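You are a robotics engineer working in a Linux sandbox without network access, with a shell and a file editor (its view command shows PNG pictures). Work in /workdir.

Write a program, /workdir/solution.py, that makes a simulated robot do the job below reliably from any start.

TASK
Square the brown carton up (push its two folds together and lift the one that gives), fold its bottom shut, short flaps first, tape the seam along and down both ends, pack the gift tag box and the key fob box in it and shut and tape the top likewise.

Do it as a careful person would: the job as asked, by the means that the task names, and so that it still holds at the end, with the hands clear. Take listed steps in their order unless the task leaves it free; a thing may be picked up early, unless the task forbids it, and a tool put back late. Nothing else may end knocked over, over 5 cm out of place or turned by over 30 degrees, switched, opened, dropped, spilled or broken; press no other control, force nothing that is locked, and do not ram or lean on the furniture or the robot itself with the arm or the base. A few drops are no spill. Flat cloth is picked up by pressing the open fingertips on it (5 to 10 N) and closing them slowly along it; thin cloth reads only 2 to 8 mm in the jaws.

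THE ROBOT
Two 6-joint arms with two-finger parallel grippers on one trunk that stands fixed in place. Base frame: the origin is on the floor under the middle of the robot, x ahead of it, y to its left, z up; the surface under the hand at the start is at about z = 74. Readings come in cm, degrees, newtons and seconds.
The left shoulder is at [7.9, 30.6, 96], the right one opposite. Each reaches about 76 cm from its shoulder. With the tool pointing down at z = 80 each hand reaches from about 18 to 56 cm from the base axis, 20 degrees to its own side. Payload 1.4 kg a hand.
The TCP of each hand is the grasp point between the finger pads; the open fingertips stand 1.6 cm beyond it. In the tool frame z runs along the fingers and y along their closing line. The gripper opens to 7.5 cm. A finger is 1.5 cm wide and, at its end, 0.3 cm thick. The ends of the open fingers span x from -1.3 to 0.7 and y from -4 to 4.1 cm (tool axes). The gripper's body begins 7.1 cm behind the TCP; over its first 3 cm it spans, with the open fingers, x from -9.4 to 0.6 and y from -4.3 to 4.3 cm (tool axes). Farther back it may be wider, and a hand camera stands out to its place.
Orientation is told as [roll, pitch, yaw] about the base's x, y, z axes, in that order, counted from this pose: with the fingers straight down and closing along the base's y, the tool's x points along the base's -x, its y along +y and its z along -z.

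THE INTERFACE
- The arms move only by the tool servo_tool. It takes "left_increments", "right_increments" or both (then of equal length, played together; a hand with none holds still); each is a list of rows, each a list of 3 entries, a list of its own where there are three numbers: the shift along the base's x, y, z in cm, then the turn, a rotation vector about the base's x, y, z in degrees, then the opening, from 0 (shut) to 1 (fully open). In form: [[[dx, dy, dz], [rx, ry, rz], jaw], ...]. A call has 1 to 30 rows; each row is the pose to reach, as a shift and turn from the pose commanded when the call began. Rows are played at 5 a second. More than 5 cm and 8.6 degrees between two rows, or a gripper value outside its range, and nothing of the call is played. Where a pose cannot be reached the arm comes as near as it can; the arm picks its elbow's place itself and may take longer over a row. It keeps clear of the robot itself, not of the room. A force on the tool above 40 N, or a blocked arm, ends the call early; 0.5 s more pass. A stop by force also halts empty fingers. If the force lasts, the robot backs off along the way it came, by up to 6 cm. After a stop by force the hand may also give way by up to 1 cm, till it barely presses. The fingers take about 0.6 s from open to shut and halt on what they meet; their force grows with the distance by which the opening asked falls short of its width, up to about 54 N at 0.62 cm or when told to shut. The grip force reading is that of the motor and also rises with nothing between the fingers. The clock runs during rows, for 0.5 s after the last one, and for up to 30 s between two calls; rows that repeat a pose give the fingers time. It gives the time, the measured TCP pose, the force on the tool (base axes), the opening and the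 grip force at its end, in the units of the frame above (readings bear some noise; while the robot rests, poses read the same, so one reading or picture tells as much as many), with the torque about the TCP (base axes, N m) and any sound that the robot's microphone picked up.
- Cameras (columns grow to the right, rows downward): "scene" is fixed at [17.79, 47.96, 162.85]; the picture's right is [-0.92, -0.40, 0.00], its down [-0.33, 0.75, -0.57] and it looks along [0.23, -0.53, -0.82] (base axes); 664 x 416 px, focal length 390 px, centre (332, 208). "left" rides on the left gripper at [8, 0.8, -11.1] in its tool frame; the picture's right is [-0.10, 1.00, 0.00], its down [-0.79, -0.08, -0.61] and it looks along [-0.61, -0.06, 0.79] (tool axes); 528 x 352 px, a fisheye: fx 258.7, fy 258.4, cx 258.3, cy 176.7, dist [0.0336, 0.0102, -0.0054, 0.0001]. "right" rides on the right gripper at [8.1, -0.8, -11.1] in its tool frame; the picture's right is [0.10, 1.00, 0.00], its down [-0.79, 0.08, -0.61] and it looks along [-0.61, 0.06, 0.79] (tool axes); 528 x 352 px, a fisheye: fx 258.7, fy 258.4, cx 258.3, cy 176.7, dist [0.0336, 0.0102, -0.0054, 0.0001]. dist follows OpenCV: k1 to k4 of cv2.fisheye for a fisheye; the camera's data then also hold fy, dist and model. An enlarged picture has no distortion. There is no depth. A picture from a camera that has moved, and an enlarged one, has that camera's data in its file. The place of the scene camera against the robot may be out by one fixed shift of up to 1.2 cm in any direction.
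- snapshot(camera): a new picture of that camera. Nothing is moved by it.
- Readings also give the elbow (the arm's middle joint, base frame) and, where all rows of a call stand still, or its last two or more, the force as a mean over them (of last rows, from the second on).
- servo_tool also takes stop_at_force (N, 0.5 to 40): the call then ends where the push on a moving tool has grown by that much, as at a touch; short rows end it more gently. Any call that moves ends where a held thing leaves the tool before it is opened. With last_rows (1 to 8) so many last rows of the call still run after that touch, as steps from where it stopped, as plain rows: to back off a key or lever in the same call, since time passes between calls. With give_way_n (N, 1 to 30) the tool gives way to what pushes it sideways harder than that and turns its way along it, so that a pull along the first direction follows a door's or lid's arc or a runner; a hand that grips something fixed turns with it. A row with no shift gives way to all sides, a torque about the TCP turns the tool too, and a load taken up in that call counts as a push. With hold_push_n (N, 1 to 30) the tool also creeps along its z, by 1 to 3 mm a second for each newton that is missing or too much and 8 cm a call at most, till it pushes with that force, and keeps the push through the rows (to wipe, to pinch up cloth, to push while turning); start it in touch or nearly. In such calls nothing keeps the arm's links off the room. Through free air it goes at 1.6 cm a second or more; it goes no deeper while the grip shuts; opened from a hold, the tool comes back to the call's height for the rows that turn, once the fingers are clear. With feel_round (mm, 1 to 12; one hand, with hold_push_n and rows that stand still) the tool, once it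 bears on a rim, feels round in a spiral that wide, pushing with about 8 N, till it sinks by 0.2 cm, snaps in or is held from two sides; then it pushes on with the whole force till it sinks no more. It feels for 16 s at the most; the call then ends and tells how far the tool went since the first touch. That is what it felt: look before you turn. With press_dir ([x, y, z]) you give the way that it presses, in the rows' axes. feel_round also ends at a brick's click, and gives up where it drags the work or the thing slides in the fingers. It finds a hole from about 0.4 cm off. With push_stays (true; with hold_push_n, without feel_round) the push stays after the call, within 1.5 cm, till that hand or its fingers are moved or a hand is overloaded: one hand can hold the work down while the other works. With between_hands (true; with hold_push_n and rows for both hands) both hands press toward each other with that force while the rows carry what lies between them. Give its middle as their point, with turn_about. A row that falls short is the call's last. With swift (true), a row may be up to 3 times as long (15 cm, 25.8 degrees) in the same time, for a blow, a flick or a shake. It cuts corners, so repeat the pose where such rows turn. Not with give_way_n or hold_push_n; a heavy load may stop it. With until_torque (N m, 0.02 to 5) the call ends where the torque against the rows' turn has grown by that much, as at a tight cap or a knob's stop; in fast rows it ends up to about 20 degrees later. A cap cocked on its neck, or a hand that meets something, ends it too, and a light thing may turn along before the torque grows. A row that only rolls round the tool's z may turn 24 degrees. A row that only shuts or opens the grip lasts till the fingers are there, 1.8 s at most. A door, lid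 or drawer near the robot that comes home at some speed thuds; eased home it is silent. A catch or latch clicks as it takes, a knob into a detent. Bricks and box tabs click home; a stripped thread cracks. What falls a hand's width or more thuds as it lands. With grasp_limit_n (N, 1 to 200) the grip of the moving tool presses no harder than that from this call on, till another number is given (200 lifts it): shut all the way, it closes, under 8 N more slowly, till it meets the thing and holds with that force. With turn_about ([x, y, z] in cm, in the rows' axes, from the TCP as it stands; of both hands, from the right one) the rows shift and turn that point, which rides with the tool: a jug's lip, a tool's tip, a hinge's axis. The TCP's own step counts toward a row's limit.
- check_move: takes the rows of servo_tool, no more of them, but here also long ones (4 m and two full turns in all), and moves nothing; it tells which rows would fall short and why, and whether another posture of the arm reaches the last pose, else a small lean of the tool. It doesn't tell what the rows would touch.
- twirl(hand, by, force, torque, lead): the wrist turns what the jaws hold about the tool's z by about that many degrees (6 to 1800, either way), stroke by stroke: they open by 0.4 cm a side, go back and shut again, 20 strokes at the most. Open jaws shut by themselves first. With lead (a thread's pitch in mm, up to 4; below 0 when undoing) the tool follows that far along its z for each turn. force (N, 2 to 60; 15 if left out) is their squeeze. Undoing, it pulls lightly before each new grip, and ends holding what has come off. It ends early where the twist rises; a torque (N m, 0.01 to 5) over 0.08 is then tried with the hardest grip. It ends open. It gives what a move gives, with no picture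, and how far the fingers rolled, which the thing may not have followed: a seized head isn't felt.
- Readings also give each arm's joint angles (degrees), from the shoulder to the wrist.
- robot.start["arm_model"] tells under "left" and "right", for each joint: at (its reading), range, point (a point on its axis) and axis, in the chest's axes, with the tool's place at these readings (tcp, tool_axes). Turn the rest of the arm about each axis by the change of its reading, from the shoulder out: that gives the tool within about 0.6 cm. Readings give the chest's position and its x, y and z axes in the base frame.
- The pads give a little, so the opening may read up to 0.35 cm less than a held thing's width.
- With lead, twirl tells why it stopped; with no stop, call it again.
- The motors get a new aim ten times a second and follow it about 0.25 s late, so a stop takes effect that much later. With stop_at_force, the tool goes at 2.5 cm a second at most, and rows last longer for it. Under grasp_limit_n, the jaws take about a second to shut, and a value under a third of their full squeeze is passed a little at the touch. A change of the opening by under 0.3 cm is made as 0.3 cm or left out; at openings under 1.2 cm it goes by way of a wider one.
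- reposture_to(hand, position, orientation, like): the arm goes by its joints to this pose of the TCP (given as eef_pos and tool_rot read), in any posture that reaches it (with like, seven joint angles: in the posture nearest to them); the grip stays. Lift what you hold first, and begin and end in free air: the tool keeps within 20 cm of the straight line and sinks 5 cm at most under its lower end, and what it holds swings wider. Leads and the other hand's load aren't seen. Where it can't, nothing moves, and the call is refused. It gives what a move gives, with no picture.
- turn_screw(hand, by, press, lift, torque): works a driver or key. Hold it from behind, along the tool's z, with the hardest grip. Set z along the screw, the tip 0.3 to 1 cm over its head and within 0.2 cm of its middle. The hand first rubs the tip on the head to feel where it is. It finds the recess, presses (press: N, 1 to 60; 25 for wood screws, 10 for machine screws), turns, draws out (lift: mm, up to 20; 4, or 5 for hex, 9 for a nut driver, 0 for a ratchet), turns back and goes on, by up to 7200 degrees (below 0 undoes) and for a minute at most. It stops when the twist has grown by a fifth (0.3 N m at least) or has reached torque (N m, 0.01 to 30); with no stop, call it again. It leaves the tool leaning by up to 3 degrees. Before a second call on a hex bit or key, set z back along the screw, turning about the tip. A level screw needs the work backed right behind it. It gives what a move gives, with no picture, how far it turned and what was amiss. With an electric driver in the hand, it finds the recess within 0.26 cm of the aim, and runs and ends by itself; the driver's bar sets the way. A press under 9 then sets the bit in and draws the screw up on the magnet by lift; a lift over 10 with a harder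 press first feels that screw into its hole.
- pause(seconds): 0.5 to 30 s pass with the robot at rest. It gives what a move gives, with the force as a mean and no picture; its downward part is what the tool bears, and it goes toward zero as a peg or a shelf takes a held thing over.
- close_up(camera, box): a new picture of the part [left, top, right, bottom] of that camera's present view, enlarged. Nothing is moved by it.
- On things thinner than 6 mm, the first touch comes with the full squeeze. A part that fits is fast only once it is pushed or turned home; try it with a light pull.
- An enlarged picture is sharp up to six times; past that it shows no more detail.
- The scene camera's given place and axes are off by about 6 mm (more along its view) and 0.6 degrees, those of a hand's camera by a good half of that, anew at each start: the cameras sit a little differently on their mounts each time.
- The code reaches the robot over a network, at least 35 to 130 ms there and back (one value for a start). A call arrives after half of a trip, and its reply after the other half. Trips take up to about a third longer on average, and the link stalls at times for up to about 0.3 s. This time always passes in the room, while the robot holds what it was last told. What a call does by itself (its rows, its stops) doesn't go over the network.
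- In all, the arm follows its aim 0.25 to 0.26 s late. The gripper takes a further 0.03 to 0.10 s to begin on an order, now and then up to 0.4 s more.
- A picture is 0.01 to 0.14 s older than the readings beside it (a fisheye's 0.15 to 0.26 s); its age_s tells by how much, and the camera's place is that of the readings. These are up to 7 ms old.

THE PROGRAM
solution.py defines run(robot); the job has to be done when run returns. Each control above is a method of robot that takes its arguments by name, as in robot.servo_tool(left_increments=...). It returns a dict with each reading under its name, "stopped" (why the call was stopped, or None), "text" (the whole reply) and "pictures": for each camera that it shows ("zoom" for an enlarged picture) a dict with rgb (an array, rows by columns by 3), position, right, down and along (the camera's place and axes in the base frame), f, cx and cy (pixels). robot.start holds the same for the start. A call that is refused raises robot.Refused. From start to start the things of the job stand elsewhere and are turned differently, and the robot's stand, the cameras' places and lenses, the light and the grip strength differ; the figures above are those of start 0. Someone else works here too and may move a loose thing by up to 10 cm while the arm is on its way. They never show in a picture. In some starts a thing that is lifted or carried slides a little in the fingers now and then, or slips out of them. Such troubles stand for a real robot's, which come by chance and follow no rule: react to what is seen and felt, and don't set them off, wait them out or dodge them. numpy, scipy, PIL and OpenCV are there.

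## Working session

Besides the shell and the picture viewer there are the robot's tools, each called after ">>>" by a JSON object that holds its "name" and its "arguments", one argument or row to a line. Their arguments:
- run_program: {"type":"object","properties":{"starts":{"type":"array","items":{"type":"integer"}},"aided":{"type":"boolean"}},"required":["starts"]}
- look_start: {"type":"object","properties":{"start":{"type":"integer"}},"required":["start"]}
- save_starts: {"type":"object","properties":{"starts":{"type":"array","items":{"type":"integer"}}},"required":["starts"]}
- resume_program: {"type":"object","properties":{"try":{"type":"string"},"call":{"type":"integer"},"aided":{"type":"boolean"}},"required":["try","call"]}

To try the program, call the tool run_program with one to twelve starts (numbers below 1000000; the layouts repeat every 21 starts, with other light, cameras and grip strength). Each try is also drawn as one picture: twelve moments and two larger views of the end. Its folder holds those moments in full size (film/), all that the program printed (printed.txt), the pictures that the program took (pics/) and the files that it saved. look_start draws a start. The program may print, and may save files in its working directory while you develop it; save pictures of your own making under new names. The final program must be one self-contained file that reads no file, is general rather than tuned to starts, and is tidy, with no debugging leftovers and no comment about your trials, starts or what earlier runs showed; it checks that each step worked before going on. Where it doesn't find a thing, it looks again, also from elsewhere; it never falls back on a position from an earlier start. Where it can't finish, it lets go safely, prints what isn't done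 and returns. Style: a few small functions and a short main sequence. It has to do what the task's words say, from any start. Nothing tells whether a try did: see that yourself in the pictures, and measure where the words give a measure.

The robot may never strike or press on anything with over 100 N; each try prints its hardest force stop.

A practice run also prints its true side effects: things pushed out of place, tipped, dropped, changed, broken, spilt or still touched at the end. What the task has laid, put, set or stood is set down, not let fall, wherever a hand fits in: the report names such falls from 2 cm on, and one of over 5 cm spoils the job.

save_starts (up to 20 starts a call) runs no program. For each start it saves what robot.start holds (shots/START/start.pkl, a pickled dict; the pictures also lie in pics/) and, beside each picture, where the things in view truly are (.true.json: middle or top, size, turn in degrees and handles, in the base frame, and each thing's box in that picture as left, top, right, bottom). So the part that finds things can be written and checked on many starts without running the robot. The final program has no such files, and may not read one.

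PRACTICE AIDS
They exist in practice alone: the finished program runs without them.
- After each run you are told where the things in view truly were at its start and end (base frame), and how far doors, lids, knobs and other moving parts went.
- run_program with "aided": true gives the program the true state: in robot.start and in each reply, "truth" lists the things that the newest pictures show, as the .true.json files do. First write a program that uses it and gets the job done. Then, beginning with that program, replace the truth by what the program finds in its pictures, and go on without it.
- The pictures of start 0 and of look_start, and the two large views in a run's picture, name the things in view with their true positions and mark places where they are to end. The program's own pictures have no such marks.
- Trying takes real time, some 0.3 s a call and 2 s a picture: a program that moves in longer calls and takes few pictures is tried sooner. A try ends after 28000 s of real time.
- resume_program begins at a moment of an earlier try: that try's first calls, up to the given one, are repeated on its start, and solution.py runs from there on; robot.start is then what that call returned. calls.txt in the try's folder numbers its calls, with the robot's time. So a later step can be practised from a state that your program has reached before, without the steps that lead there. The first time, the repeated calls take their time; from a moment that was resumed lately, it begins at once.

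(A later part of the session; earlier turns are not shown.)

>>> {"name": "run_program", "arguments": {
  "starts": [161,162,163,164,165,166,167,168,169,170]
}}

```text
start 161: the program ran to its end; ended at 1152 s after 604 calls; force stops 0; side effects: none; picture: runs/141_start161/film.png
truly, at the start (base frame, cm): brown carton middle [53.4, -17.6, 74.2], turned -114.0 degrees; gift tag box middle [58.2, 3.5, 77.7], turned -94.0 degrees; brown carton inside top [49.4, -15.8, 81.8], turned -114.0 degrees; key fob box middle [60.5, 15.1, 77.0], turned 65.0 degrees; brown carton right bottom flap middle [38.1, -31.0, 74.4], turned to -0.0 degrees (shut 90.0, open 0.0); brown carton back bottom flap middle [39.2, -27.6, 75.1], turned to 0.0 degrees (shut 90.0, open 0.0); brown carton right wall middle [45.8, -34.5, 74.4], turned to 2.0 degrees (shut 90.0, open 0.0); brown carton back wall middle [47.3, -31.3, 75.1], turned to 178.0 degrees (shut 90.0, open 0.0); brown carton right top flap middle [53.6, -38.0, 74.4], turned to -0.0 degrees (shut 90.0, open 0.0); blue tape gun middle [56.0, -55.1, 76.9], turned 25.0 degrees; brown carton back top flap middle [55.4, -34.9, 75.1], turned to 0.0 degrees (shut 90.0, open 0.0)
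truly, at the end (base frame, cm): brown carton middle [42.1, -10.2, 79.2], turned 158.0 degrees; brown carton front top flap middle [43.5, -6.6, 84.3], turned to 90.2 degrees (shut 90.0, open 0.0); brown carton right top flap middle [38.1, -0.2, 83.6], turned to 95.2 degrees (shut 90.0, open 0.0); brown carton right wall middle [34.5, 1.2, 79.2], turned to 89.3 degrees (shut 90.0, open 0.0); brown carton back top flap middle [46.3, 0.6, 84.3], turned to 90.3 degrees (shut 90.0, open 0.0); brown carton left top flap middle [51.7, -5.8, 83.9], turned to 90.0 degrees (shut 90.0, open 0.0); brown carton back wall middle [47.7, 4.2, 79.2], turned to 90.7 degrees (shut 90.0, open 0.0)
truly, parts that move: brown carton right bottom flap turns from 90 (shut) to 0 (open) degrees: -0 at the start, -0 to 168 on the way, 89.9 at the end; brown carton back bottom flap turns from 90 (shut) to 0 (open) degrees: 0 at the start, -0.8 to 90.5 on the way, 90 at the end; brown carton right wall turns from 90 (shut) to 0 (open) degrees: 2 at the start, 2 to 135 on the way, 89.3 at the end; brown carton back wall turns from 90 (shut) to 0 (open) degrees: 178 at the start, 45 to 178 on the way, 90.7 at the end; brown carton right top flap turns from 90 (shut) to 0 (open) degrees: -0 at the start, -0 to 167.2 on the way, 95.2 at the end; brown carton back top flap turns from 90 (shut) to 0 (open) degrees: 0 at the start, -1.7 to 90.3 on the way, 90.3 at the end; brown carton front bottom flap turns from 90 (shut) to 0 (open) degrees: 0 at the start, -0.4 to 90.4 on the way, 90 at the end; brown carton left bottom flap turns from 90 (shut) to 0 (open) degrees: 0 at the start, 0 to 167.5 on the way, 89.7 at the end
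Trouble: the tape gun has slid in the fingers
Done.

start 162: the program ran to its end; ended at 1040 s after 565 calls; force stops 0; side effects: none; picture: runs/141_start162/film.png
truly, at the start (base frame, cm): brown carton middle [46.3, -16.1, 74.2], turned -107.0 degrees; gift tag box middle [55.7, 4.8, 77.7], turned -92.0 degrees; brown carton inside top [42.1, -14.8, 81.8], turned -107.0 degrees; key fob box middle [57.9, 16.3, 77.0], turned -48.0 degrees; brown carton back bottom flap middle [33.4, -27.8, 75.1], turned to 0.0 degrees (shut 90.0, open 0.0); brown carton front bottom flap middle [37.8, -13.5, 74.2], turned to 0.0 degrees (shut 90.0, open 0.0); brown carton left bottom flap middle [39.2, -10.2, 74.8], turned to 0.0 degrees (shut 90.0, open 0.0); brown carton right bottom flap middle [32.7, -31.2, 74.4], turned to -0.0 degrees (shut 90.0, open 0.0); brown carton back wall middle [41.9, -30.4, 75.1], turned to 178.0 degrees (shut 90.0, open 0.0); brown carton left wall middle [47.4, -12.7, 74.8], turned to 2.0 degrees (shut 90.0, open 0.0); brown carton back top flap middle [50.3, -33.0, 75.1], turned to 0.0 degrees (shut 90.0, open 0.0); brown carton front top flap middle [54.8, -18.7, 74.2], turned to 0.0 degrees (shut 90.0, open 0.0); brown carton left top flap middle [55.5, -15.3, 74.8], turned to 0.0 degrees (shut 90.0, open 0.0)
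truly, at the end (base frame, cm): brown carton middle [42.0, -9.9, 79.2], turned 159.0 degrees; brown carton front top flap middle [43.4, -6.4, 84.3], turned to 90.1 degrees (shut 90.0, open 0.0); brown carton right top flap middle [37.8, 0.0, 83.6], turned to 95.0 degrees (shut 90.0, open 0.0); brown carton right wall middle [34.3, 1.3, 79.2], turned to 89.2 degrees (shut 90.0, open 0.0); brown carton back top flap middle [46.0, 0.9, 84.3], turned to 90.3 degrees (shut 90.0, open 0.0); brown carton back wall middle [47.4, 4.5, 79.2], turned to 90.8 degrees (shut 90.0, open 0.0)
truly, parts that move: brown carton back bottom flap turns from 90 (shut) to 0 (open) degrees: 0 at the start, -2.3 to 90.5 on the way, 90 at the end; brown carton front bottom flap turns from 90 (shut) to 0 (open) degrees: 0 at the start, -0.5 to 90.4 on the way, 90 at the end; brown carton left bottom flap turns from 90 (shut) to 0 (open) degrees: 0 at the start, 0 to 167.4 on the way, 89.7 at the end; brown carton right bottom flap turns from 90 (shut) to 0 (open) degrees: -0 at the start, -0 to 166.9 on the way, 91.4 at the end; brown carton back wall turns from 90 (shut) to 0 (open) degrees: 178 at the start, 45 to 178 on the way, 90.8 at the end; brown carton left wall turns from 90 (shut) to 0 (open) degrees: 2 at the start, 2 to 135 on the way, 89.2 at the end; brown carton back top flap turns from 90 (shut) to 0 (open) degrees: 0 at the start, -1.1 to 90.4 on the way, 90.3 at the end; brown carton front top flap turns from 90 (shut) to 0 (open) degrees: 0 at the start, -1 to 90.3 on the way, 90.1 at the end
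Done.

start 163: the program ran to its end; ended at 1069 s after 569 calls; force stops 0; side effects: none; picture: runs/141_start163/film.png
truly, at the start (base frame, cm): brown carton middle [39.5, -4.8, 74.2], turned -89.0 degrees; gift tag box middle [51.8, 11.9, 77.7], turned -81.0 degrees; brown carton inside top [35.0, -4.8, 81.8], turned -89.0 degrees; key fob box middle [34.3, 26.5, 77.0], turned -155.0 degrees; blue tape gun middle [43.1, -43.8, 76.9], turned 17.0 degrees; brown carton right bottom flap middle [31.2, -23.4, 74.4], turned to -0.0 degrees (shut 90.0, open 0.0); brown carton back bottom flap middle [30.7, -19.9, 75.1], turned to 0.0 degrees (shut 90.0, open 0.0); brown carton back wall middle [39.6, -19.8, 75.1], turned to 178.0 degrees (shut 90.0, open 0.0); brown carton back top flap middle [48.5, -19.7, 75.1], turned to 0.0 degrees (shut 90.0, open 0.0)
truly, at the end (base frame, cm): brown carton middle [42.3, -11.2, 79.2], turned 161.0 degrees; brown carton front top flap middle [43.5, -7.6, 84.3], turned to 90.2 degrees (shut 90.0, open 0.0); brown carton right top flap middle [37.7, -1.5, 83.6], turned to 95.0 degrees (shut 90.0, open 0.0); brown carton right wall middle [34.1, -0.2, 79.2], turned to 89.2 degrees (shut 90.0, open 0.0); brown carton back top flap middle [45.9, -0.2, 84.3], turned to 90.3 degrees (shut 90.0, open 0.0); brown carton left top flap middle [51.6, -6.3, 83.9], turned to 90.0 degrees (shut 90.0, open 0.0); brown carton back wall middle [47.1, 3.4, 79.2], turned to 90.8 degrees (shut 90.0, open 0.0); blue tape gun middle [42.8, -43.5, 76.9], turned 18.0 degrees
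truly, parts that move: brown carton right bottom flap turns from 90 (shut) to 0 (open) degrees: -0 at the start, -0 to 167.9 on the way, 91.9 at the end; brown carton back bottom flap turns from 90 (shut) to 0 (open) degrees: 0 at the start, -2.5 to 90.5 on the way, 90 at the end; brown carton back wall turns from 90 (shut) to 0 (open) degrees: 178 at the start, 45 to 178 on the way, 90.8 at the end; brown carton back top flap turns from 90 (shut) to 0 (open) degrees: 0 at the start, -2.7 to 90.3 on the way, 90.3 at the end; brown carton left bottom flap turns from 90 (shut) to 0 (open) degrees: 0 at the start, 0 to 166.9 on the way, 89.7 at the end; brown carton front bottom flap turns from 90 (shut) to 0 (open) degrees: 0 at the start, 0 to 90.4 on the way, 90 at the end; brown carton left wall turns from 90 (shut) to 0 (open) degrees: 2 at the start, 2 to 135 on the way, 89.2 at the end; brown carton left top flap turns from 90 (shut) to 0 (open) degrees: 0 at the start, 0 to 93.1 on the way, 90 at the end
Done.

start 164: the program ran to its end; ended at 1104 s after 586 calls; force stops 0; side effects: none; picture: runs/141_start164/film.png
truly, at the start (base frame, cm): brown carton middle [47.9, -5.7, 74.2], turned -85.0 degrees; gift tag box middle [53.7, 12.8, 77.7], turned -113.0 degrees; brown carton inside top [43.4, -6.2, 81.8], turned -85.0 degrees; key fob box middle [55.2, 25.8, 77.0], turned -150.0 degrees; brown carton back bottom flap middle [40.5, -21.5, 75.1], turned to 0.0 degrees (shut 90.0, open 0.0); blue tape gun middle [57.8, -42.4, 76.9], turned -15.0 degrees; brown carton back wall middle [49.3, -20.7, 75.1], turned to 178.0 degrees (shut 90.0, open 0.0)
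truly, at the end (base frame, cm): brown carton middle [42.8, -10.1, 79.2], turned 160.0 degrees; brown carton front top flap middle [44.0, -6.5, 84.3], turned to 90.2 degrees (shut 90.0, open 0.0); brown carton right top flap middle [38.3, -0.3, 83.5], turned to 96.2 degrees (shut 90.0, open 0.0); brown carton right wall middle [34.7, 1.0, 79.2], turned to 89.1 degrees (shut 90.0, open 0.0); brown carton back top flap middle [46.5, 0.9, 84.3], turned to 90.3 degrees (shut 90.0, open 0.0); brown carton left top flap middle [52.2, -5.3, 83.9], turned to 90.0 degrees (shut 90.0, open 0.0); brown carton back wall middle [47.8, 4.5, 79.2], turned to 90.9 degrees (shut 90.0, open 0.0)
truly, parts that move: brown carton back bottom flap turns from 90 (shut) to 0 (open) degrees: 0 at the start, -2.1 to 90.5 on the way, 90 at the end; brown carton back wall turns from 90 (shut) to 0 (open) degrees: 178 at the start, 45 to 178 on the way, 90.9 at the end; brown carton front bottom flap turns from 90 (shut) to 0 (open) degrees: 0 at the start, 0 to 90.4 on the way, 90 at the end; brown carton left bottom flap turns from 90 (shut) to 0 (open) degrees: 0 at the start, 0 to 167.9 on the way, 89.7 at the end; brown carton left wall turns from 90 (shut) to 0 (open) degrees: 2 at the start, 2 to 135 on the way, 89.1 at the end; brown carton left top flap turns from 90 (shut) to 0 (open) degrees: 0 at the start, 0 to 100.7 on the way, 90 at the end; brown carton front top flap turns from 90 (shut) to 0 (open) degrees: 0 at the start, -1.9 to 90.3 on the way, 90.2 at the end; brown carton back top flap turns from 90 (shut) to 0 (open) degrees: 0 at the start, -2.6 to 90.4 on the way, 90.3 at the end
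Trouble: the key fob box isn't in the fingers
Done.

start 165: the program ran to its end; ended at 1063 s after 548 calls; force stops 0; side effects: none; picture: runs/141_start165/film.png
truly, at the start (base frame, cm): brown carton middle [47.7, -9.4, 74.2], turned -93.0 degrees; gift tag box middle [58.6, 9.8, 77.7], turned 88.0 degrees; brown carton inside top [43.2, -9.1, 81.8], turned -93.0 degrees; key fob box middle [41.9, 20.6, 77.0], turned -88.0 degrees; brown carton front bottom flap middle [38.8, -8.9, 74.2], turned to 0.0 degrees (shut 90.0, open 0.0); brown carton left bottom flap middle [39.4, -5.4, 74.8], turned to 0.0 degrees (shut 90.0, open 0.0); brown carton back bottom flap middle [38.0, -23.8, 75.1], turned to 0.0 degrees (shut 90.0, open 0.0); brown carton right bottom flap middle [38.1, -27.4, 74.4], turned to -0.0 degrees (shut 90.0, open 0.0); brown carton left wall middle [47.9, -5.9, 74.8], turned to 2.0 degrees (shut 90.0, open 0.0); brown carton back wall middle [46.8, -24.3, 75.1], turned to 178.0 degrees (shut 90.0, open 0.0); brown carton right wall middle [46.6, -27.9, 74.4], turned to 2.0 degrees (shut 90.0, open 0.0); brown carton left top flap middle [56.3, -6.3, 74.8], turned to 0.0 degrees (shut 90.0, open 0.0); brown carton front top flap middle [56.5, -9.9, 74.2], turned to 0.0 degrees (shut 90.0, open 0.0); brown carton back top flap middle [55.7, -24.8, 75.1], turned to 0.0 degrees (shut 90.0, open 0.0)
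truly, at the end (base frame, cm): brown carton middle [42.4, -9.6, 79.2], turned 161.0 degrees; brown carton front top flap middle [43.6, -6.0, 84.3], turned to 90.1 degrees (shut 90.0, open 0.0); brown carton right top flap middle [37.8, 0.1, 83.6], turned to 95.4 degrees (shut 90.0, open 0.0); brown carton right wall middle [34.2, 1.3, 79.2], turned to 89.2 degrees (shut 90.0, open 0.0); brown carton back top flap middle [46.0, 1.4, 84.3], turned to 90.3 degrees (shut 90.0, open 0.0); brown carton left top flap middle [51.8, -4.7, 83.9], turned to 90.0 degrees (shut 90.0, open 0.0); brown carton back wall middle [47.2, 5.0, 79.2], turned to 90.8 degrees (shut 90.0, open 0.0)
truly, parts that move: brown carton front bottom flap turns from 90 (shut) to 0 (open) degrees: 0 at the start, -0.8 to 90.4 on the way, 90 at the end; brown carton left bottom flap turns from 90 (shut) to 0 (open) degrees: 0 at the start, 0 to 167.4 on the way, 89.7 at the end; brown carton back bottom flap turns from 90 (shut) to 0 (open) degrees: 0 at the start, -2.8 to 90.5 on the way, 90 at the end; brown carton right bottom flap turns from 90 (shut) to 0 (open) degrees: -0 at the start, -0 to 167.6 on the way, 92 at the end; brown carton left wall turns from 90 (shut) to 0 (open) degrees: 2 at the start, 2 to 135 on the way, 89.2 at the end; brown carton back wall turns from 90 (shut) to 0 (open) degrees: 178 at the start, 45 to 178 on the way, 90.8 at the end; brown carton right wall turns from 90 (shut) to 0 (open) degrees: 2 at the start, 2 to 135 on the way, 89.2 at the end; brown carton left top flap turns from 90 (shut) to 0 (open) degrees: 0 at the start, 0 to 96.9 on the way, 90 at the end
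Done.

start 166: the program ran to its end; ended at 1057 s after 566 calls; force stops 0; side effects: none; picture: runs/141_start166/film.png
truly, at the start (base frame, cm): brown carton middle [46.3, -16.8, 74.2], turned -88.0 degrees; gift tag box middle [57.0, 0.8, 77.7], turned -85.0 degrees; brown carton inside top [41.9, -17.0, 81.8], turned -88.0 degrees; key fob box middle [49.4, 13.2, 77.0], turned 4.0 degrees; brown carton back bottom flap middle [38.0, -32.1, 75.1], turned to 0.0 degrees (shut 90.0, open 0.0); brown carton back wall middle [46.9, -31.8, 75.1], turned to 178.0 degrees (shut 90.0, open 0.0); brown carton front bottom flap middle [37.5, -17.1, 74.2], turned to 0.0 degrees (shut 90.0, open 0.0); blue tape gun middle [58.2, -60.1, 76.9], turned 19.0 degrees; brown carton back top flap middle [55.7, -31.5, 75.1], turned to 0.0 degrees (shut 90.0, open 0.0)
truly, at the end (base frame, cm): brown carton middle [42.9, -9.4, 79.2], turned 162.0 degrees; brown carton front top flap middle [44.1, -5.8, 84.3], turned to 90.1 degrees (shut 90.0, open 0.0); brown carton right top flap middle [38.2, 0.2, 83.6], turned to 95.0 degrees (shut 90.0, open 0.0); brown carton right wall middle [34.6, 1.4, 79.2], turned to 89.2 degrees (shut 90.0, open 0.0); brown carton back top flap middle [46.3, 1.6, 84.3], turned to 90.3 degrees (shut 90.0, open 0.0); brown carton left top flap middle [52.2, -4.4, 83.9], turned to 90.0 degrees (shut 90.0, open 0.0); brown carton back wall middle [47.5, 5.2, 79.2], turned to 90.8 degrees (shut 90.0, open 0.0)
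truly, parts that move: brown carton back bottom flap turns from 90 (shut) to 0 (open) degrees: 0 at the start, -1.3 to 90.5 on the way, 90 at the end; brown carton back wall turns from 90 (shut) to 0 (open) degrees: 178 at the start, 45 to 178 on the way, 90.8 at the end; brown carton front bottom flap turns from 90 (shut) to 0 (open) degrees: 0 at the start, -0.4 to 90.4 on the way, 90 at the end; brown carton back top flap turns from 90 (shut) to 0 (open) degrees: 0 at the start, -1.5 to 90.4 on the way, 90.3 at the end; brown carton left bottom flap turns from 90 (shut) to 0 (open) degrees: 0 at the start, 0 to 167 on the way, 89.7 at the end; brown carton left wall turns from 90 (shut) to 0 (open) degrees: 2 at the start, 2 to 135 on the way, 89.2 at the end; brown carton left top flap turns from 90 (shut) to 0 (open) degrees: 0 at the start, 0 to 97.5 on the way, 90 at the end; brown carton front top flap turns from 90 (shut) to 0 (open) degrees: 0 at the start, -0.9 to 90.3 on the way, 90.1 at the end
Done.

start 167: the program ran to its end; ended at 1126 s after 593 calls; force stops 0; side effects: none; picture: runs/141_start167/film.png
truly, at the start (base frame, cm): brown carton middle [47.4, -5.2, 74.2], turned -65.0 degrees; gift tag box middle [63.5, 12.3, 77.7], turned -172.0 degrees; brown carton inside top [43.4, -7.1, 81.8], turned -65.0 degrees; key fob box middle [55.4, 24.8, 77.0], turned 1.0 degrees; brown carton left bottom flap middle [38.3, -5.6, 74.8], turned to 0.0 degrees (shut 90.0, open 0.0); brown carton front bottom flap middle [39.4, -8.9, 74.2], turned to 0.0 degrees (shut 90.0, open 0.0); brown carton back bottom flap middle [45.6, -22.6, 75.1], turned to 0.0 degrees (shut 90.0, open 0.0); brown carton left wall middle [46.0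, -2.0, 74.8], turned to 2.0 degrees (shut 90.0, open 0.0); brown carton back wall middle [53.7, -18.9, 75.1], turned to 178.0 degrees (shut 90.0, open 0.0); brown carton left top flap middle [53.7, 1.5, 74.8], turned to 0.0 degrees (shut 90.0, open 0.0); brown carton front top flap middle [55.5, -1.6, 74.2], turned to 0.0 degrees (shut 90.0, open 0.0); brown carton back top flap middle [61.7, -15.2, 75.1], turned to 0.0 degrees (shut 90.0, open 0.0)
truly, at the end (base frame, cm): brown carton middle [42.0, -10.0, 79.2], turned 158.0 degrees; brown carton front top flap middle [43.4, -6.5, 84.3], turned to 90.2 degrees (shut 90.0, open 0.0); brown carton right top flap middle [38.0, -0.1, 83.6], turned to 95.3 degrees (shut 90.0, open 0.0); brown carton right wall middle [34.4, 1.3, 79.2], turned to 89.2 degrees (shut 90.0, open 0.0); brown carton back top flap middle [46.2, 0.7, 84.3], turned to 90.3 degrees (shut 90.0, open 0.0); brown carton left top flap middle [51.6, -5.7, 83.9], turned to 90.0 degrees (shut 90.0, open 0.0); brown carton back wall middle [47.6, 4.3, 79.2], turned to 90.8 degrees (shut 90.0, open 0.0)
truly, parts that move: brown carton left bottom flap turns from 90 (shut) to 0 (open) degrees: 0 at the start, 0 to 166.9 on the way, 89.7 at the end; brown carton front bottom flap turns from 90 (shut) to 0 (open) degrees: 0 at the start, -2 to 90.4 on the way, 90 at the end; brown carton back bottom flap turns from 90 (shut) to 0 (open) degrees: 0 at the start, -1.3 to 90.5 on the way, 90 at the end; brown carton left wall turns from 90 (shut) to 0 (open) degrees: 2 at the start, 2 to 135 on the way, 89.2 at the end; brown carton back wall turns from 90 (shut) to 0 (open) degrees: 178 at the start, 45 to 178 on the way, 90.8 at the end; brown carton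 left top flap turns from 90 (shut) to 0 (open) degrees: 0 at the start, 0 to 93.1 on the way, 90 at the end; brown carton front top flap turns from 90 (shut) to 0 (open) degrees: 0 at the start, -1.2 to 90.3 on the way, 90.2 at the end; brown carton back top flap turns from 90 (shut) to 0 (open) degrees: 0 at the start, -1.1 to 90.4 on the way, 90.3 at the end
Done.

start 168: the program ran to its end; ended at 1134 s after 591 calls; force stops 0; side effects: none; picture: runs/141_start168/film.png
truly, at the start (base frame, cm): brown carton middle [45.4, -25.7, 74.2], turned -101.0 degrees; gift tag box middle [63.6, -5.3, 77.7], turned -51.0 degrees; brown carton inside top [41.1, -24.9, 81.8], turned -101.0 degrees; key fob box middle [57.7, 8.7, 77.0], turned 59.0 degrees; brown carton left bottom flap middle [37.8, -20.6, 74.8], turned to 0.0 degrees (shut 90.0, open 0.0); brown carton front bottom flap middle [36.7, -24.0, 74.2], turned to 0.0 degrees (shut 90.0, open 0.0); brown carton left wall middle [46.1, -22.3, 74.8], turned to 2.0 degrees (shut 90.0, open 0.0); brown carton back bottom flap middle [33.8, -38.7, 75.1], turned to 0.0 degrees (shut 90.0, open 0.0); brown carton back wall middle [42.5, -40.4, 75.1], turned to 178.0 degrees (shut 90.0, open 0.0); brown carton left top flap middle [54.5, -24.0, 74.8], turned to 0.0 degrees (shut 90.0, open 0.0); brown carton front top flap middle [54.2, -27.5, 74.2], turned to 0.0 degrees (shut 90.0, open 0.0); brown carton back top flap middle [51.2, -42.2, 75.1], turned to 0.0 degrees (shut 90.0, open 0.0)
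truly, at the end (base frame, cm): brown carton middle [41.6, -10.2, 79.2], turned 160.0 degrees; brown carton front top flap middle [43.0, -6.6, 84.3], turned to 90.1 degrees (shut 90.0, open 0.0); brown carton right top flap middle [37.3, -0.3, 83.5], turned to 95.7 degrees (shut 90.0, open 0.0); brown carton right wall middle [33.7, 1.0, 79.2], turned to 89.3 degrees (shut 90.0, open 0.0); brown carton back top flap middle [45.5, 0.7, 84.3], turned to 90.3 degrees (shut 90.0, open 0.0); brown carton left top flap middle [51.1, -5.5, 83.9], turned to 90.0 degrees (shut 90.0, open 0.0); brown carton back wall middle [46.8, 4.3, 79.2], turned to 90.7 degrees (shut 90.0, open 0.0)
truly, parts that move: brown carton left bottom flap turns from 90 (shut) to 0 (open) degrees: 0 at the start, 0 to 167.7 on the way, 89.7 at the end; brown carton front bottom flap turns from 90 (shut) to 0 (open) degrees: 0 at the start, 0 to 90.4 on the way, 90 at the end; brown carton left wall turns from 90 (shut) to 0 (open) degrees: 2 at the start, 2 to 135 on the way, 89.3 at the end; brown carton back bottom flap turns from 90 (shut) to 0 (open) degrees: 0 at the start, -0.4 to 90.5 on the way, 90 at the end; brown carton back wall turns from 90 (shut) to 0 (open) degrees: 178 at the start, 45 to 178 on the way, 90.7 at the end; brown carton left top flap turns from 90 (shut) to 0 (open) degrees: 0 at the start, 0 to 91.3 on the way, 90 at the end; brown carton front top flap turns from 90 (shut) to 0 (open) degrees: 0 at the start, -1.7 to 90.3 on the way, 90.1 at the end; brown carton back top flap turns from 90 (shut) to 0 (open) degrees: 0 at the start, -1.3 to 90.4 on the way, 90.3 at the end
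Trouble: the brown carton may have been moved
Done.

start 169: the program ran to its end; ended at 1051 s after 567 calls; force stops 0; side effects: none; picture: runs/141_start169/film.png
truly, at the start (base frame, cm): brown carton middle [44.4, -16.6, 74.2], turned -104.0 degrees; gift tag box middle [51.8, 1.7, 77.7], turned 69.0 degrees; brown carton inside top [40.1, -15.5, 81.8], turned -104.0 degrees; key fob box middle [52.6, 12.9, 77.0], turned -109.0 degrees; brown carton back bottom flap middle [32.2, -29.0, 75.1], turned to 0.0 degrees (shut 90.0, open 0.0); brown carton back wall middle [40.8, -31.1, 75.1], turned to 178.0 degrees (shut 90.0, open 0.0); brown carton front bottom flap middle [35.8, -14.5, 74.2], turned to 0.0 degrees (shut 90.0, open 0.0); brown carton left bottom flap middle [37.0, -11.1, 74.8], turned to 0.0 degrees (shut 90.0, open 0.0); brown carton left wall middle [45.2, -13.1, 74.8], turned to 2.0 degrees (shut 90.0, open 0.0); brown carton back top flap middle [49.5, -33.2, 75.1], turned to 0.0 degrees (shut 90.0, open 0.0); brown carton front top flap middle [53.0, -18.7, 74.2], turned to 0.0 degrees (shut 90.0, open 0.0); brown carton left top flap middle [53.5, -15.2, 74.8], turned to 0.0 degrees (shut 90.0, open 0.0); blue tape gun middle [47.1, -56.3, 76.9], turned 0.0 degrees
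truly, at the end (base frame, cm): brown carton middle [41.9, -9.9, 79.2], turned 160.0 degrees; brown carton front top flap middle [43.2, -6.3, 84.3], turned to 90.1 degrees (shut 90.0, open 0.0); brown carton right top flap middle [37.6, 0.0, 83.6], turned to 95.2 degrees (shut 90.0, open 0.0); brown carton right wall middle [34.0, 1.2, 79.2], turned to 89.2 degrees (shut 90.0, open 0.0); brown carton back top flap middle [45.7, 1.0, 84.3], turned to 90.3 degrees (shut 90.0, open 0.0); brown carton left top flap middle [51.4, -5.2, 83.9], turned to 90.0 degrees (shut 90.0, open 0.0); brown carton back wall middle [47.0, 4.6, 79.2], turned to 90.8 degrees (shut 90.0, open 0.0)
truly, parts that move: brown carton back bottom flap turns from 90 (shut) to 0 (open) degrees: 0 at the start, -3.1 to 90.5 on the way, 90 at the end; brown carton back wall turns from 90 (shut) to 0 (open) degrees: 178 at the start, 45 to 178 on the way, 90.8 at the end; brown carton front bottom flap turns from 90 (shut) to 0 (open) degrees: 0 at the start, 0 to 90.4 on the way, 90 at the end; brown carton left bottom flap turns from 90 (shut) to 0 (open) degrees: 0 at the start, 0 to 168.4 on the way, 89.7 at the end; brown carton left wall turns from 90 (shut) to 0 (open) degrees: 2 at the start, 2 to 135 on the way, 89.2 at the end; brown carton back top flap turns from 90 (shut) to 0 (open) degrees: 0 at the start, -1 to 90.3 on the way, 90.3 at the end; brown carton front top flap turns from 90 (shut) to 0 (open) degrees: 0 at the start, -1.6 to 90.3 on the way, 90.1 at the end; brown carton left top flap turns from 90 (shut) to 0 (open) degrees: 0 at the start, 0 to 90 on the way, 90 at the end
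Done.

start 170: the program ran to its end; ended at 1072 s after 566 calls; force stops 0; side effects: none; picture: runs/141_start170/film.png
truly, at the start (base frame, cm): brown carton middle [52.4, -11.4, 74.2], turned -90.0 degrees; gift tag box middle [65.0, 11.3, 77.7], turned -63.0 degrees; brown carton inside top [48.0, -11.4, 81.8], turned -90.0 degrees; key fob box middle [49.6, 19.3, 77.0], turned -171.0 degrees; brown carton back bottom flap middle [43.5, -26.3, 75.1], turned to 0.0 degrees (shut 90.0, open 0.0); brown carton back wall middle [52.4, -26.4, 75.1], turned to 178.0 degrees (shut 90.0, open 0.0)
truly, at the end (base frame, cm): brown carton middle [41.8, -10.1, 79.2], turned 158.0 degrees; brown carton front top flap middle [43.3, -6.6, 84.3], turned to 90.1 degrees (shut 90.0, open 0.0); brown carton right top flap middle [37.8, -0.2, 83.6], turned to 95.3 degrees (shut 90.0, open 0.0); brown carton right wall middle [34.3, 1.2, 79.2], turned to 89.2 degrees (shut 90.0, open 0.0); brown carton back top flap middle [46.0, 0.6, 84.3], turned to 90.3 degrees (shut 90.0, open 0.0); brown carton left top flap middle [51.5, -5.8, 83.9], turned to 90.0 degrees (shut 90.0, open 0.0); brown carton back wall middle [47.5, 4.2, 79.2], turned to 90.8 degrees (shut 90.0, open 0.0)
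truly, parts that move: brown carton back bottom flap turns from 90 (shut) to 0 (open) degrees: 0 at the start, -0.1 to 90.5 on the way, 90 at the end; brown carton back wall turns from 90 (shut) to 0 (open) degrees: 178 at the start, 45 to 178 on the way, 90.8 at the end; brown carton front bottom flap turns from 90 (shut) to 0 (open) degrees: 0 at the start, -0.8 to 90.4 on the way, 90 at the end; brown carton left bottom flap turns from 90 (shut) to 0 (open) degrees: 0 at the start, 0 to 167.6 on the way, 89.7 at the end; brown carton right bottom flap turns from 90 (shut) to 0 (open) degrees: -0 at the start, -0 to 168.1 on the way, 92.1 at the end; brown carton left wall turns from 90 (shut) to 0 (open) degrees: 2 at the start, 2 to 135 on the way, 89.2 at the end; brown carton left top flap turns from 90 (shut) to 0 (open) degrees: 0 at the start, 0 to 90.2 on the way, 90 at the end; brown carton front top flap turns from 90 (shut) to 0 (open) degrees: 0 at the start, -1.8 to 90.3 on the way, 90.1 at the end
Done.
```

```bash
cd /workdir && cat dev/proof.py && python3 dev/proof.py 141_start161 141_start162 141_start163 141_start164 141_start165 && cp tmp/m.png tmp/m1.png && python3 dev/proof.py 141_start166 141_start167 141_start168 141_start169 141_start170 && cp tmp/m.png tmp/m2.png
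```

```text
"""proof.py RUN ... : bottom near end, bottom seam, bottom far end, inside, top near end, last scene -> tmp/m.png"""
import sys,glob,json,cv2,numpy as np
def cam(f):
    j=json.load(open(f[:-3]+'json')); j['A']=np.array([j['right'],j['down'],j['along']]); j['p']=np.array(j['position']); return j
def proj(j,P):
    L=(P-j['p'])@j['A'].T; r=np.hypot(L[...,0],L[...,1]); t=np.arctan2(r,L[...,2]); k=j['dist']; d=t*(1+k[0]*t**2+k[1]*t**4+k[2]*t**6+k[3]*t**8)/np.maximum(r,1e-6)
    return np.stack([L[...,0]*d*j['f']+j['cx'],L[...,1]*d*j['fy']+j['cy']],-1)
def patch(f,c,a,b,wa=26,wb=20,s=8):
    i,k=np.meshgrid(np.arange(wa*s)/s-wa/2,np.arange(wb*s)/s-wb/2); px=np.float32(proj(cam(f),c+i[...,None]*a+k[...,None]*b))
    im=cv2.remap(cv2.imread(f),px[...,0],px[...,1],cv2.INTER_CUBIC); return np.uint8(np.clip(im*(150/max(np.percentile(im[...,2],60),1)),0,255))
def facing(f,c,n):
    j=cam(f); px=proj(j,c); return (j['p']-c)@n/np.linalg.norm(j['p']-c)-(not(60<px[0]<470 and 20<px[1]<220))
def area(im,lo,hi,smin):
    h=cv2.cvtColor(im,cv2.COLOR_BGR2HSV); return (((h[...,0].astype(int)-lo)%180<hi-lo)&(h[...,1]>smin)&(h[...,2]>25)).sum()
X,Y,Z=np.eye(3); U=np.array([np.cos(np.radians(161)),np.sin(np.radians(161)),0]); V=np.cross(Z,U); rows=[]
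for run in sys.argv[1:]:
    d=f'/workdir/runs/{run}/'; T=[float(l.split()[1]) for l in open(d+'calls.txt') if l.split()[-1]=='snapshot']
    F=[f for f in sorted(glob.glob(d+'pics/*.png'),key=lambda f:int(f.split('/')[-1].split('_')[0])) if 'scene' not in f and not f.split('/')[-1].startswith('000')]
    assert len(T)==len(F),(len(T),len(F))
    L=[l.split() for l in open(d+'calls.txt')]; crease=[float(b[1]) for a,b in zip(L,L[1:]) if b[-1]=='pause' and 4.5<float(b[1])-float(a[1])<6.5]
    gaps=[i+1 for i in range(len(T)-1) if T[i+1]-T[i]>70 and T[i]>crease[0]]
    split=max(zip(crease,crease[1:]),key=lambda c:c[1]-c[0]); mid=split[1]
    g1=max(g for g in gaps if T[g]<mid); g2=gaps[-1]; M=np.array([44.7,-2.5,0])
    c=M+U*11.3+Z*94; f1=max(F[g1:g1+5],key=lambda f:facing(f,c,U)); ims=[patch(f1,c,V,-Z)]
    c=M+Z*92; c=M+Z*91.9; f=max(F[g1:g1+5],key=lambda f:facing(f,c,Z)); 
    c=M+U*11.3+Z*87; f1=max(F[g1:g1+5],key=lambda f:facing(f,c,U)); ims=[patch(f1,c,V,-Z),patch(f,M+Z*91.9,U,-V,30)]
    c=np.array([40,-2,96.7]); j=g1+next(i for i in range(1,30) if T[g1+i+1]-T[g1+i]>11 and i>5 and 'right' in F[g1+i] and 'left' in F[g1+i-1] and T[g1+i-2]>0 and i>6)
    ims.append(patch(max(F[j+1:j+3],key=lambda f:facing(f,c,Z)),c,Y,X))
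    c=np.array([42.5,-1.5,88]); C=[f for f,t in zip(F,T) if T[j]+60<t<mid-25 and 'left' in f]
    P=[patch(f,c,-Y,-X,20,14) for f in C]; f=C[int(np.argmax([min(area(p,55,100,60),3*area(p,-12,6,110)) for p in P]))]; ims.append(patch(f,c,-Y,-X))
    c=M+U*11.3+Z*79.5; ims.append(patch(max(F[g2:g2+5],key=lambda f:facing(f,c,U)),c,V,-Z))
    s=cv2.imread(sorted(glob.glob(d+'film/*.png'))[-1]); h,w=s.shape[:2]; ims.append(cv2.resize(s[int(h*.12):int(h*.88),int(w*.2):int(w*.85)],(220,160),interpolation=cv2.INTER_AREA))
    row=np.ascontiguousarray(np.hstack(ims)); cv2.putText(row,f"{run} tapings {len(gaps)}",(3,12),0,.45,(0,255,255),1); rows.append(row)
cv2.imwrite('/workdir/tmp/m.png',np.vstack(rows))
```

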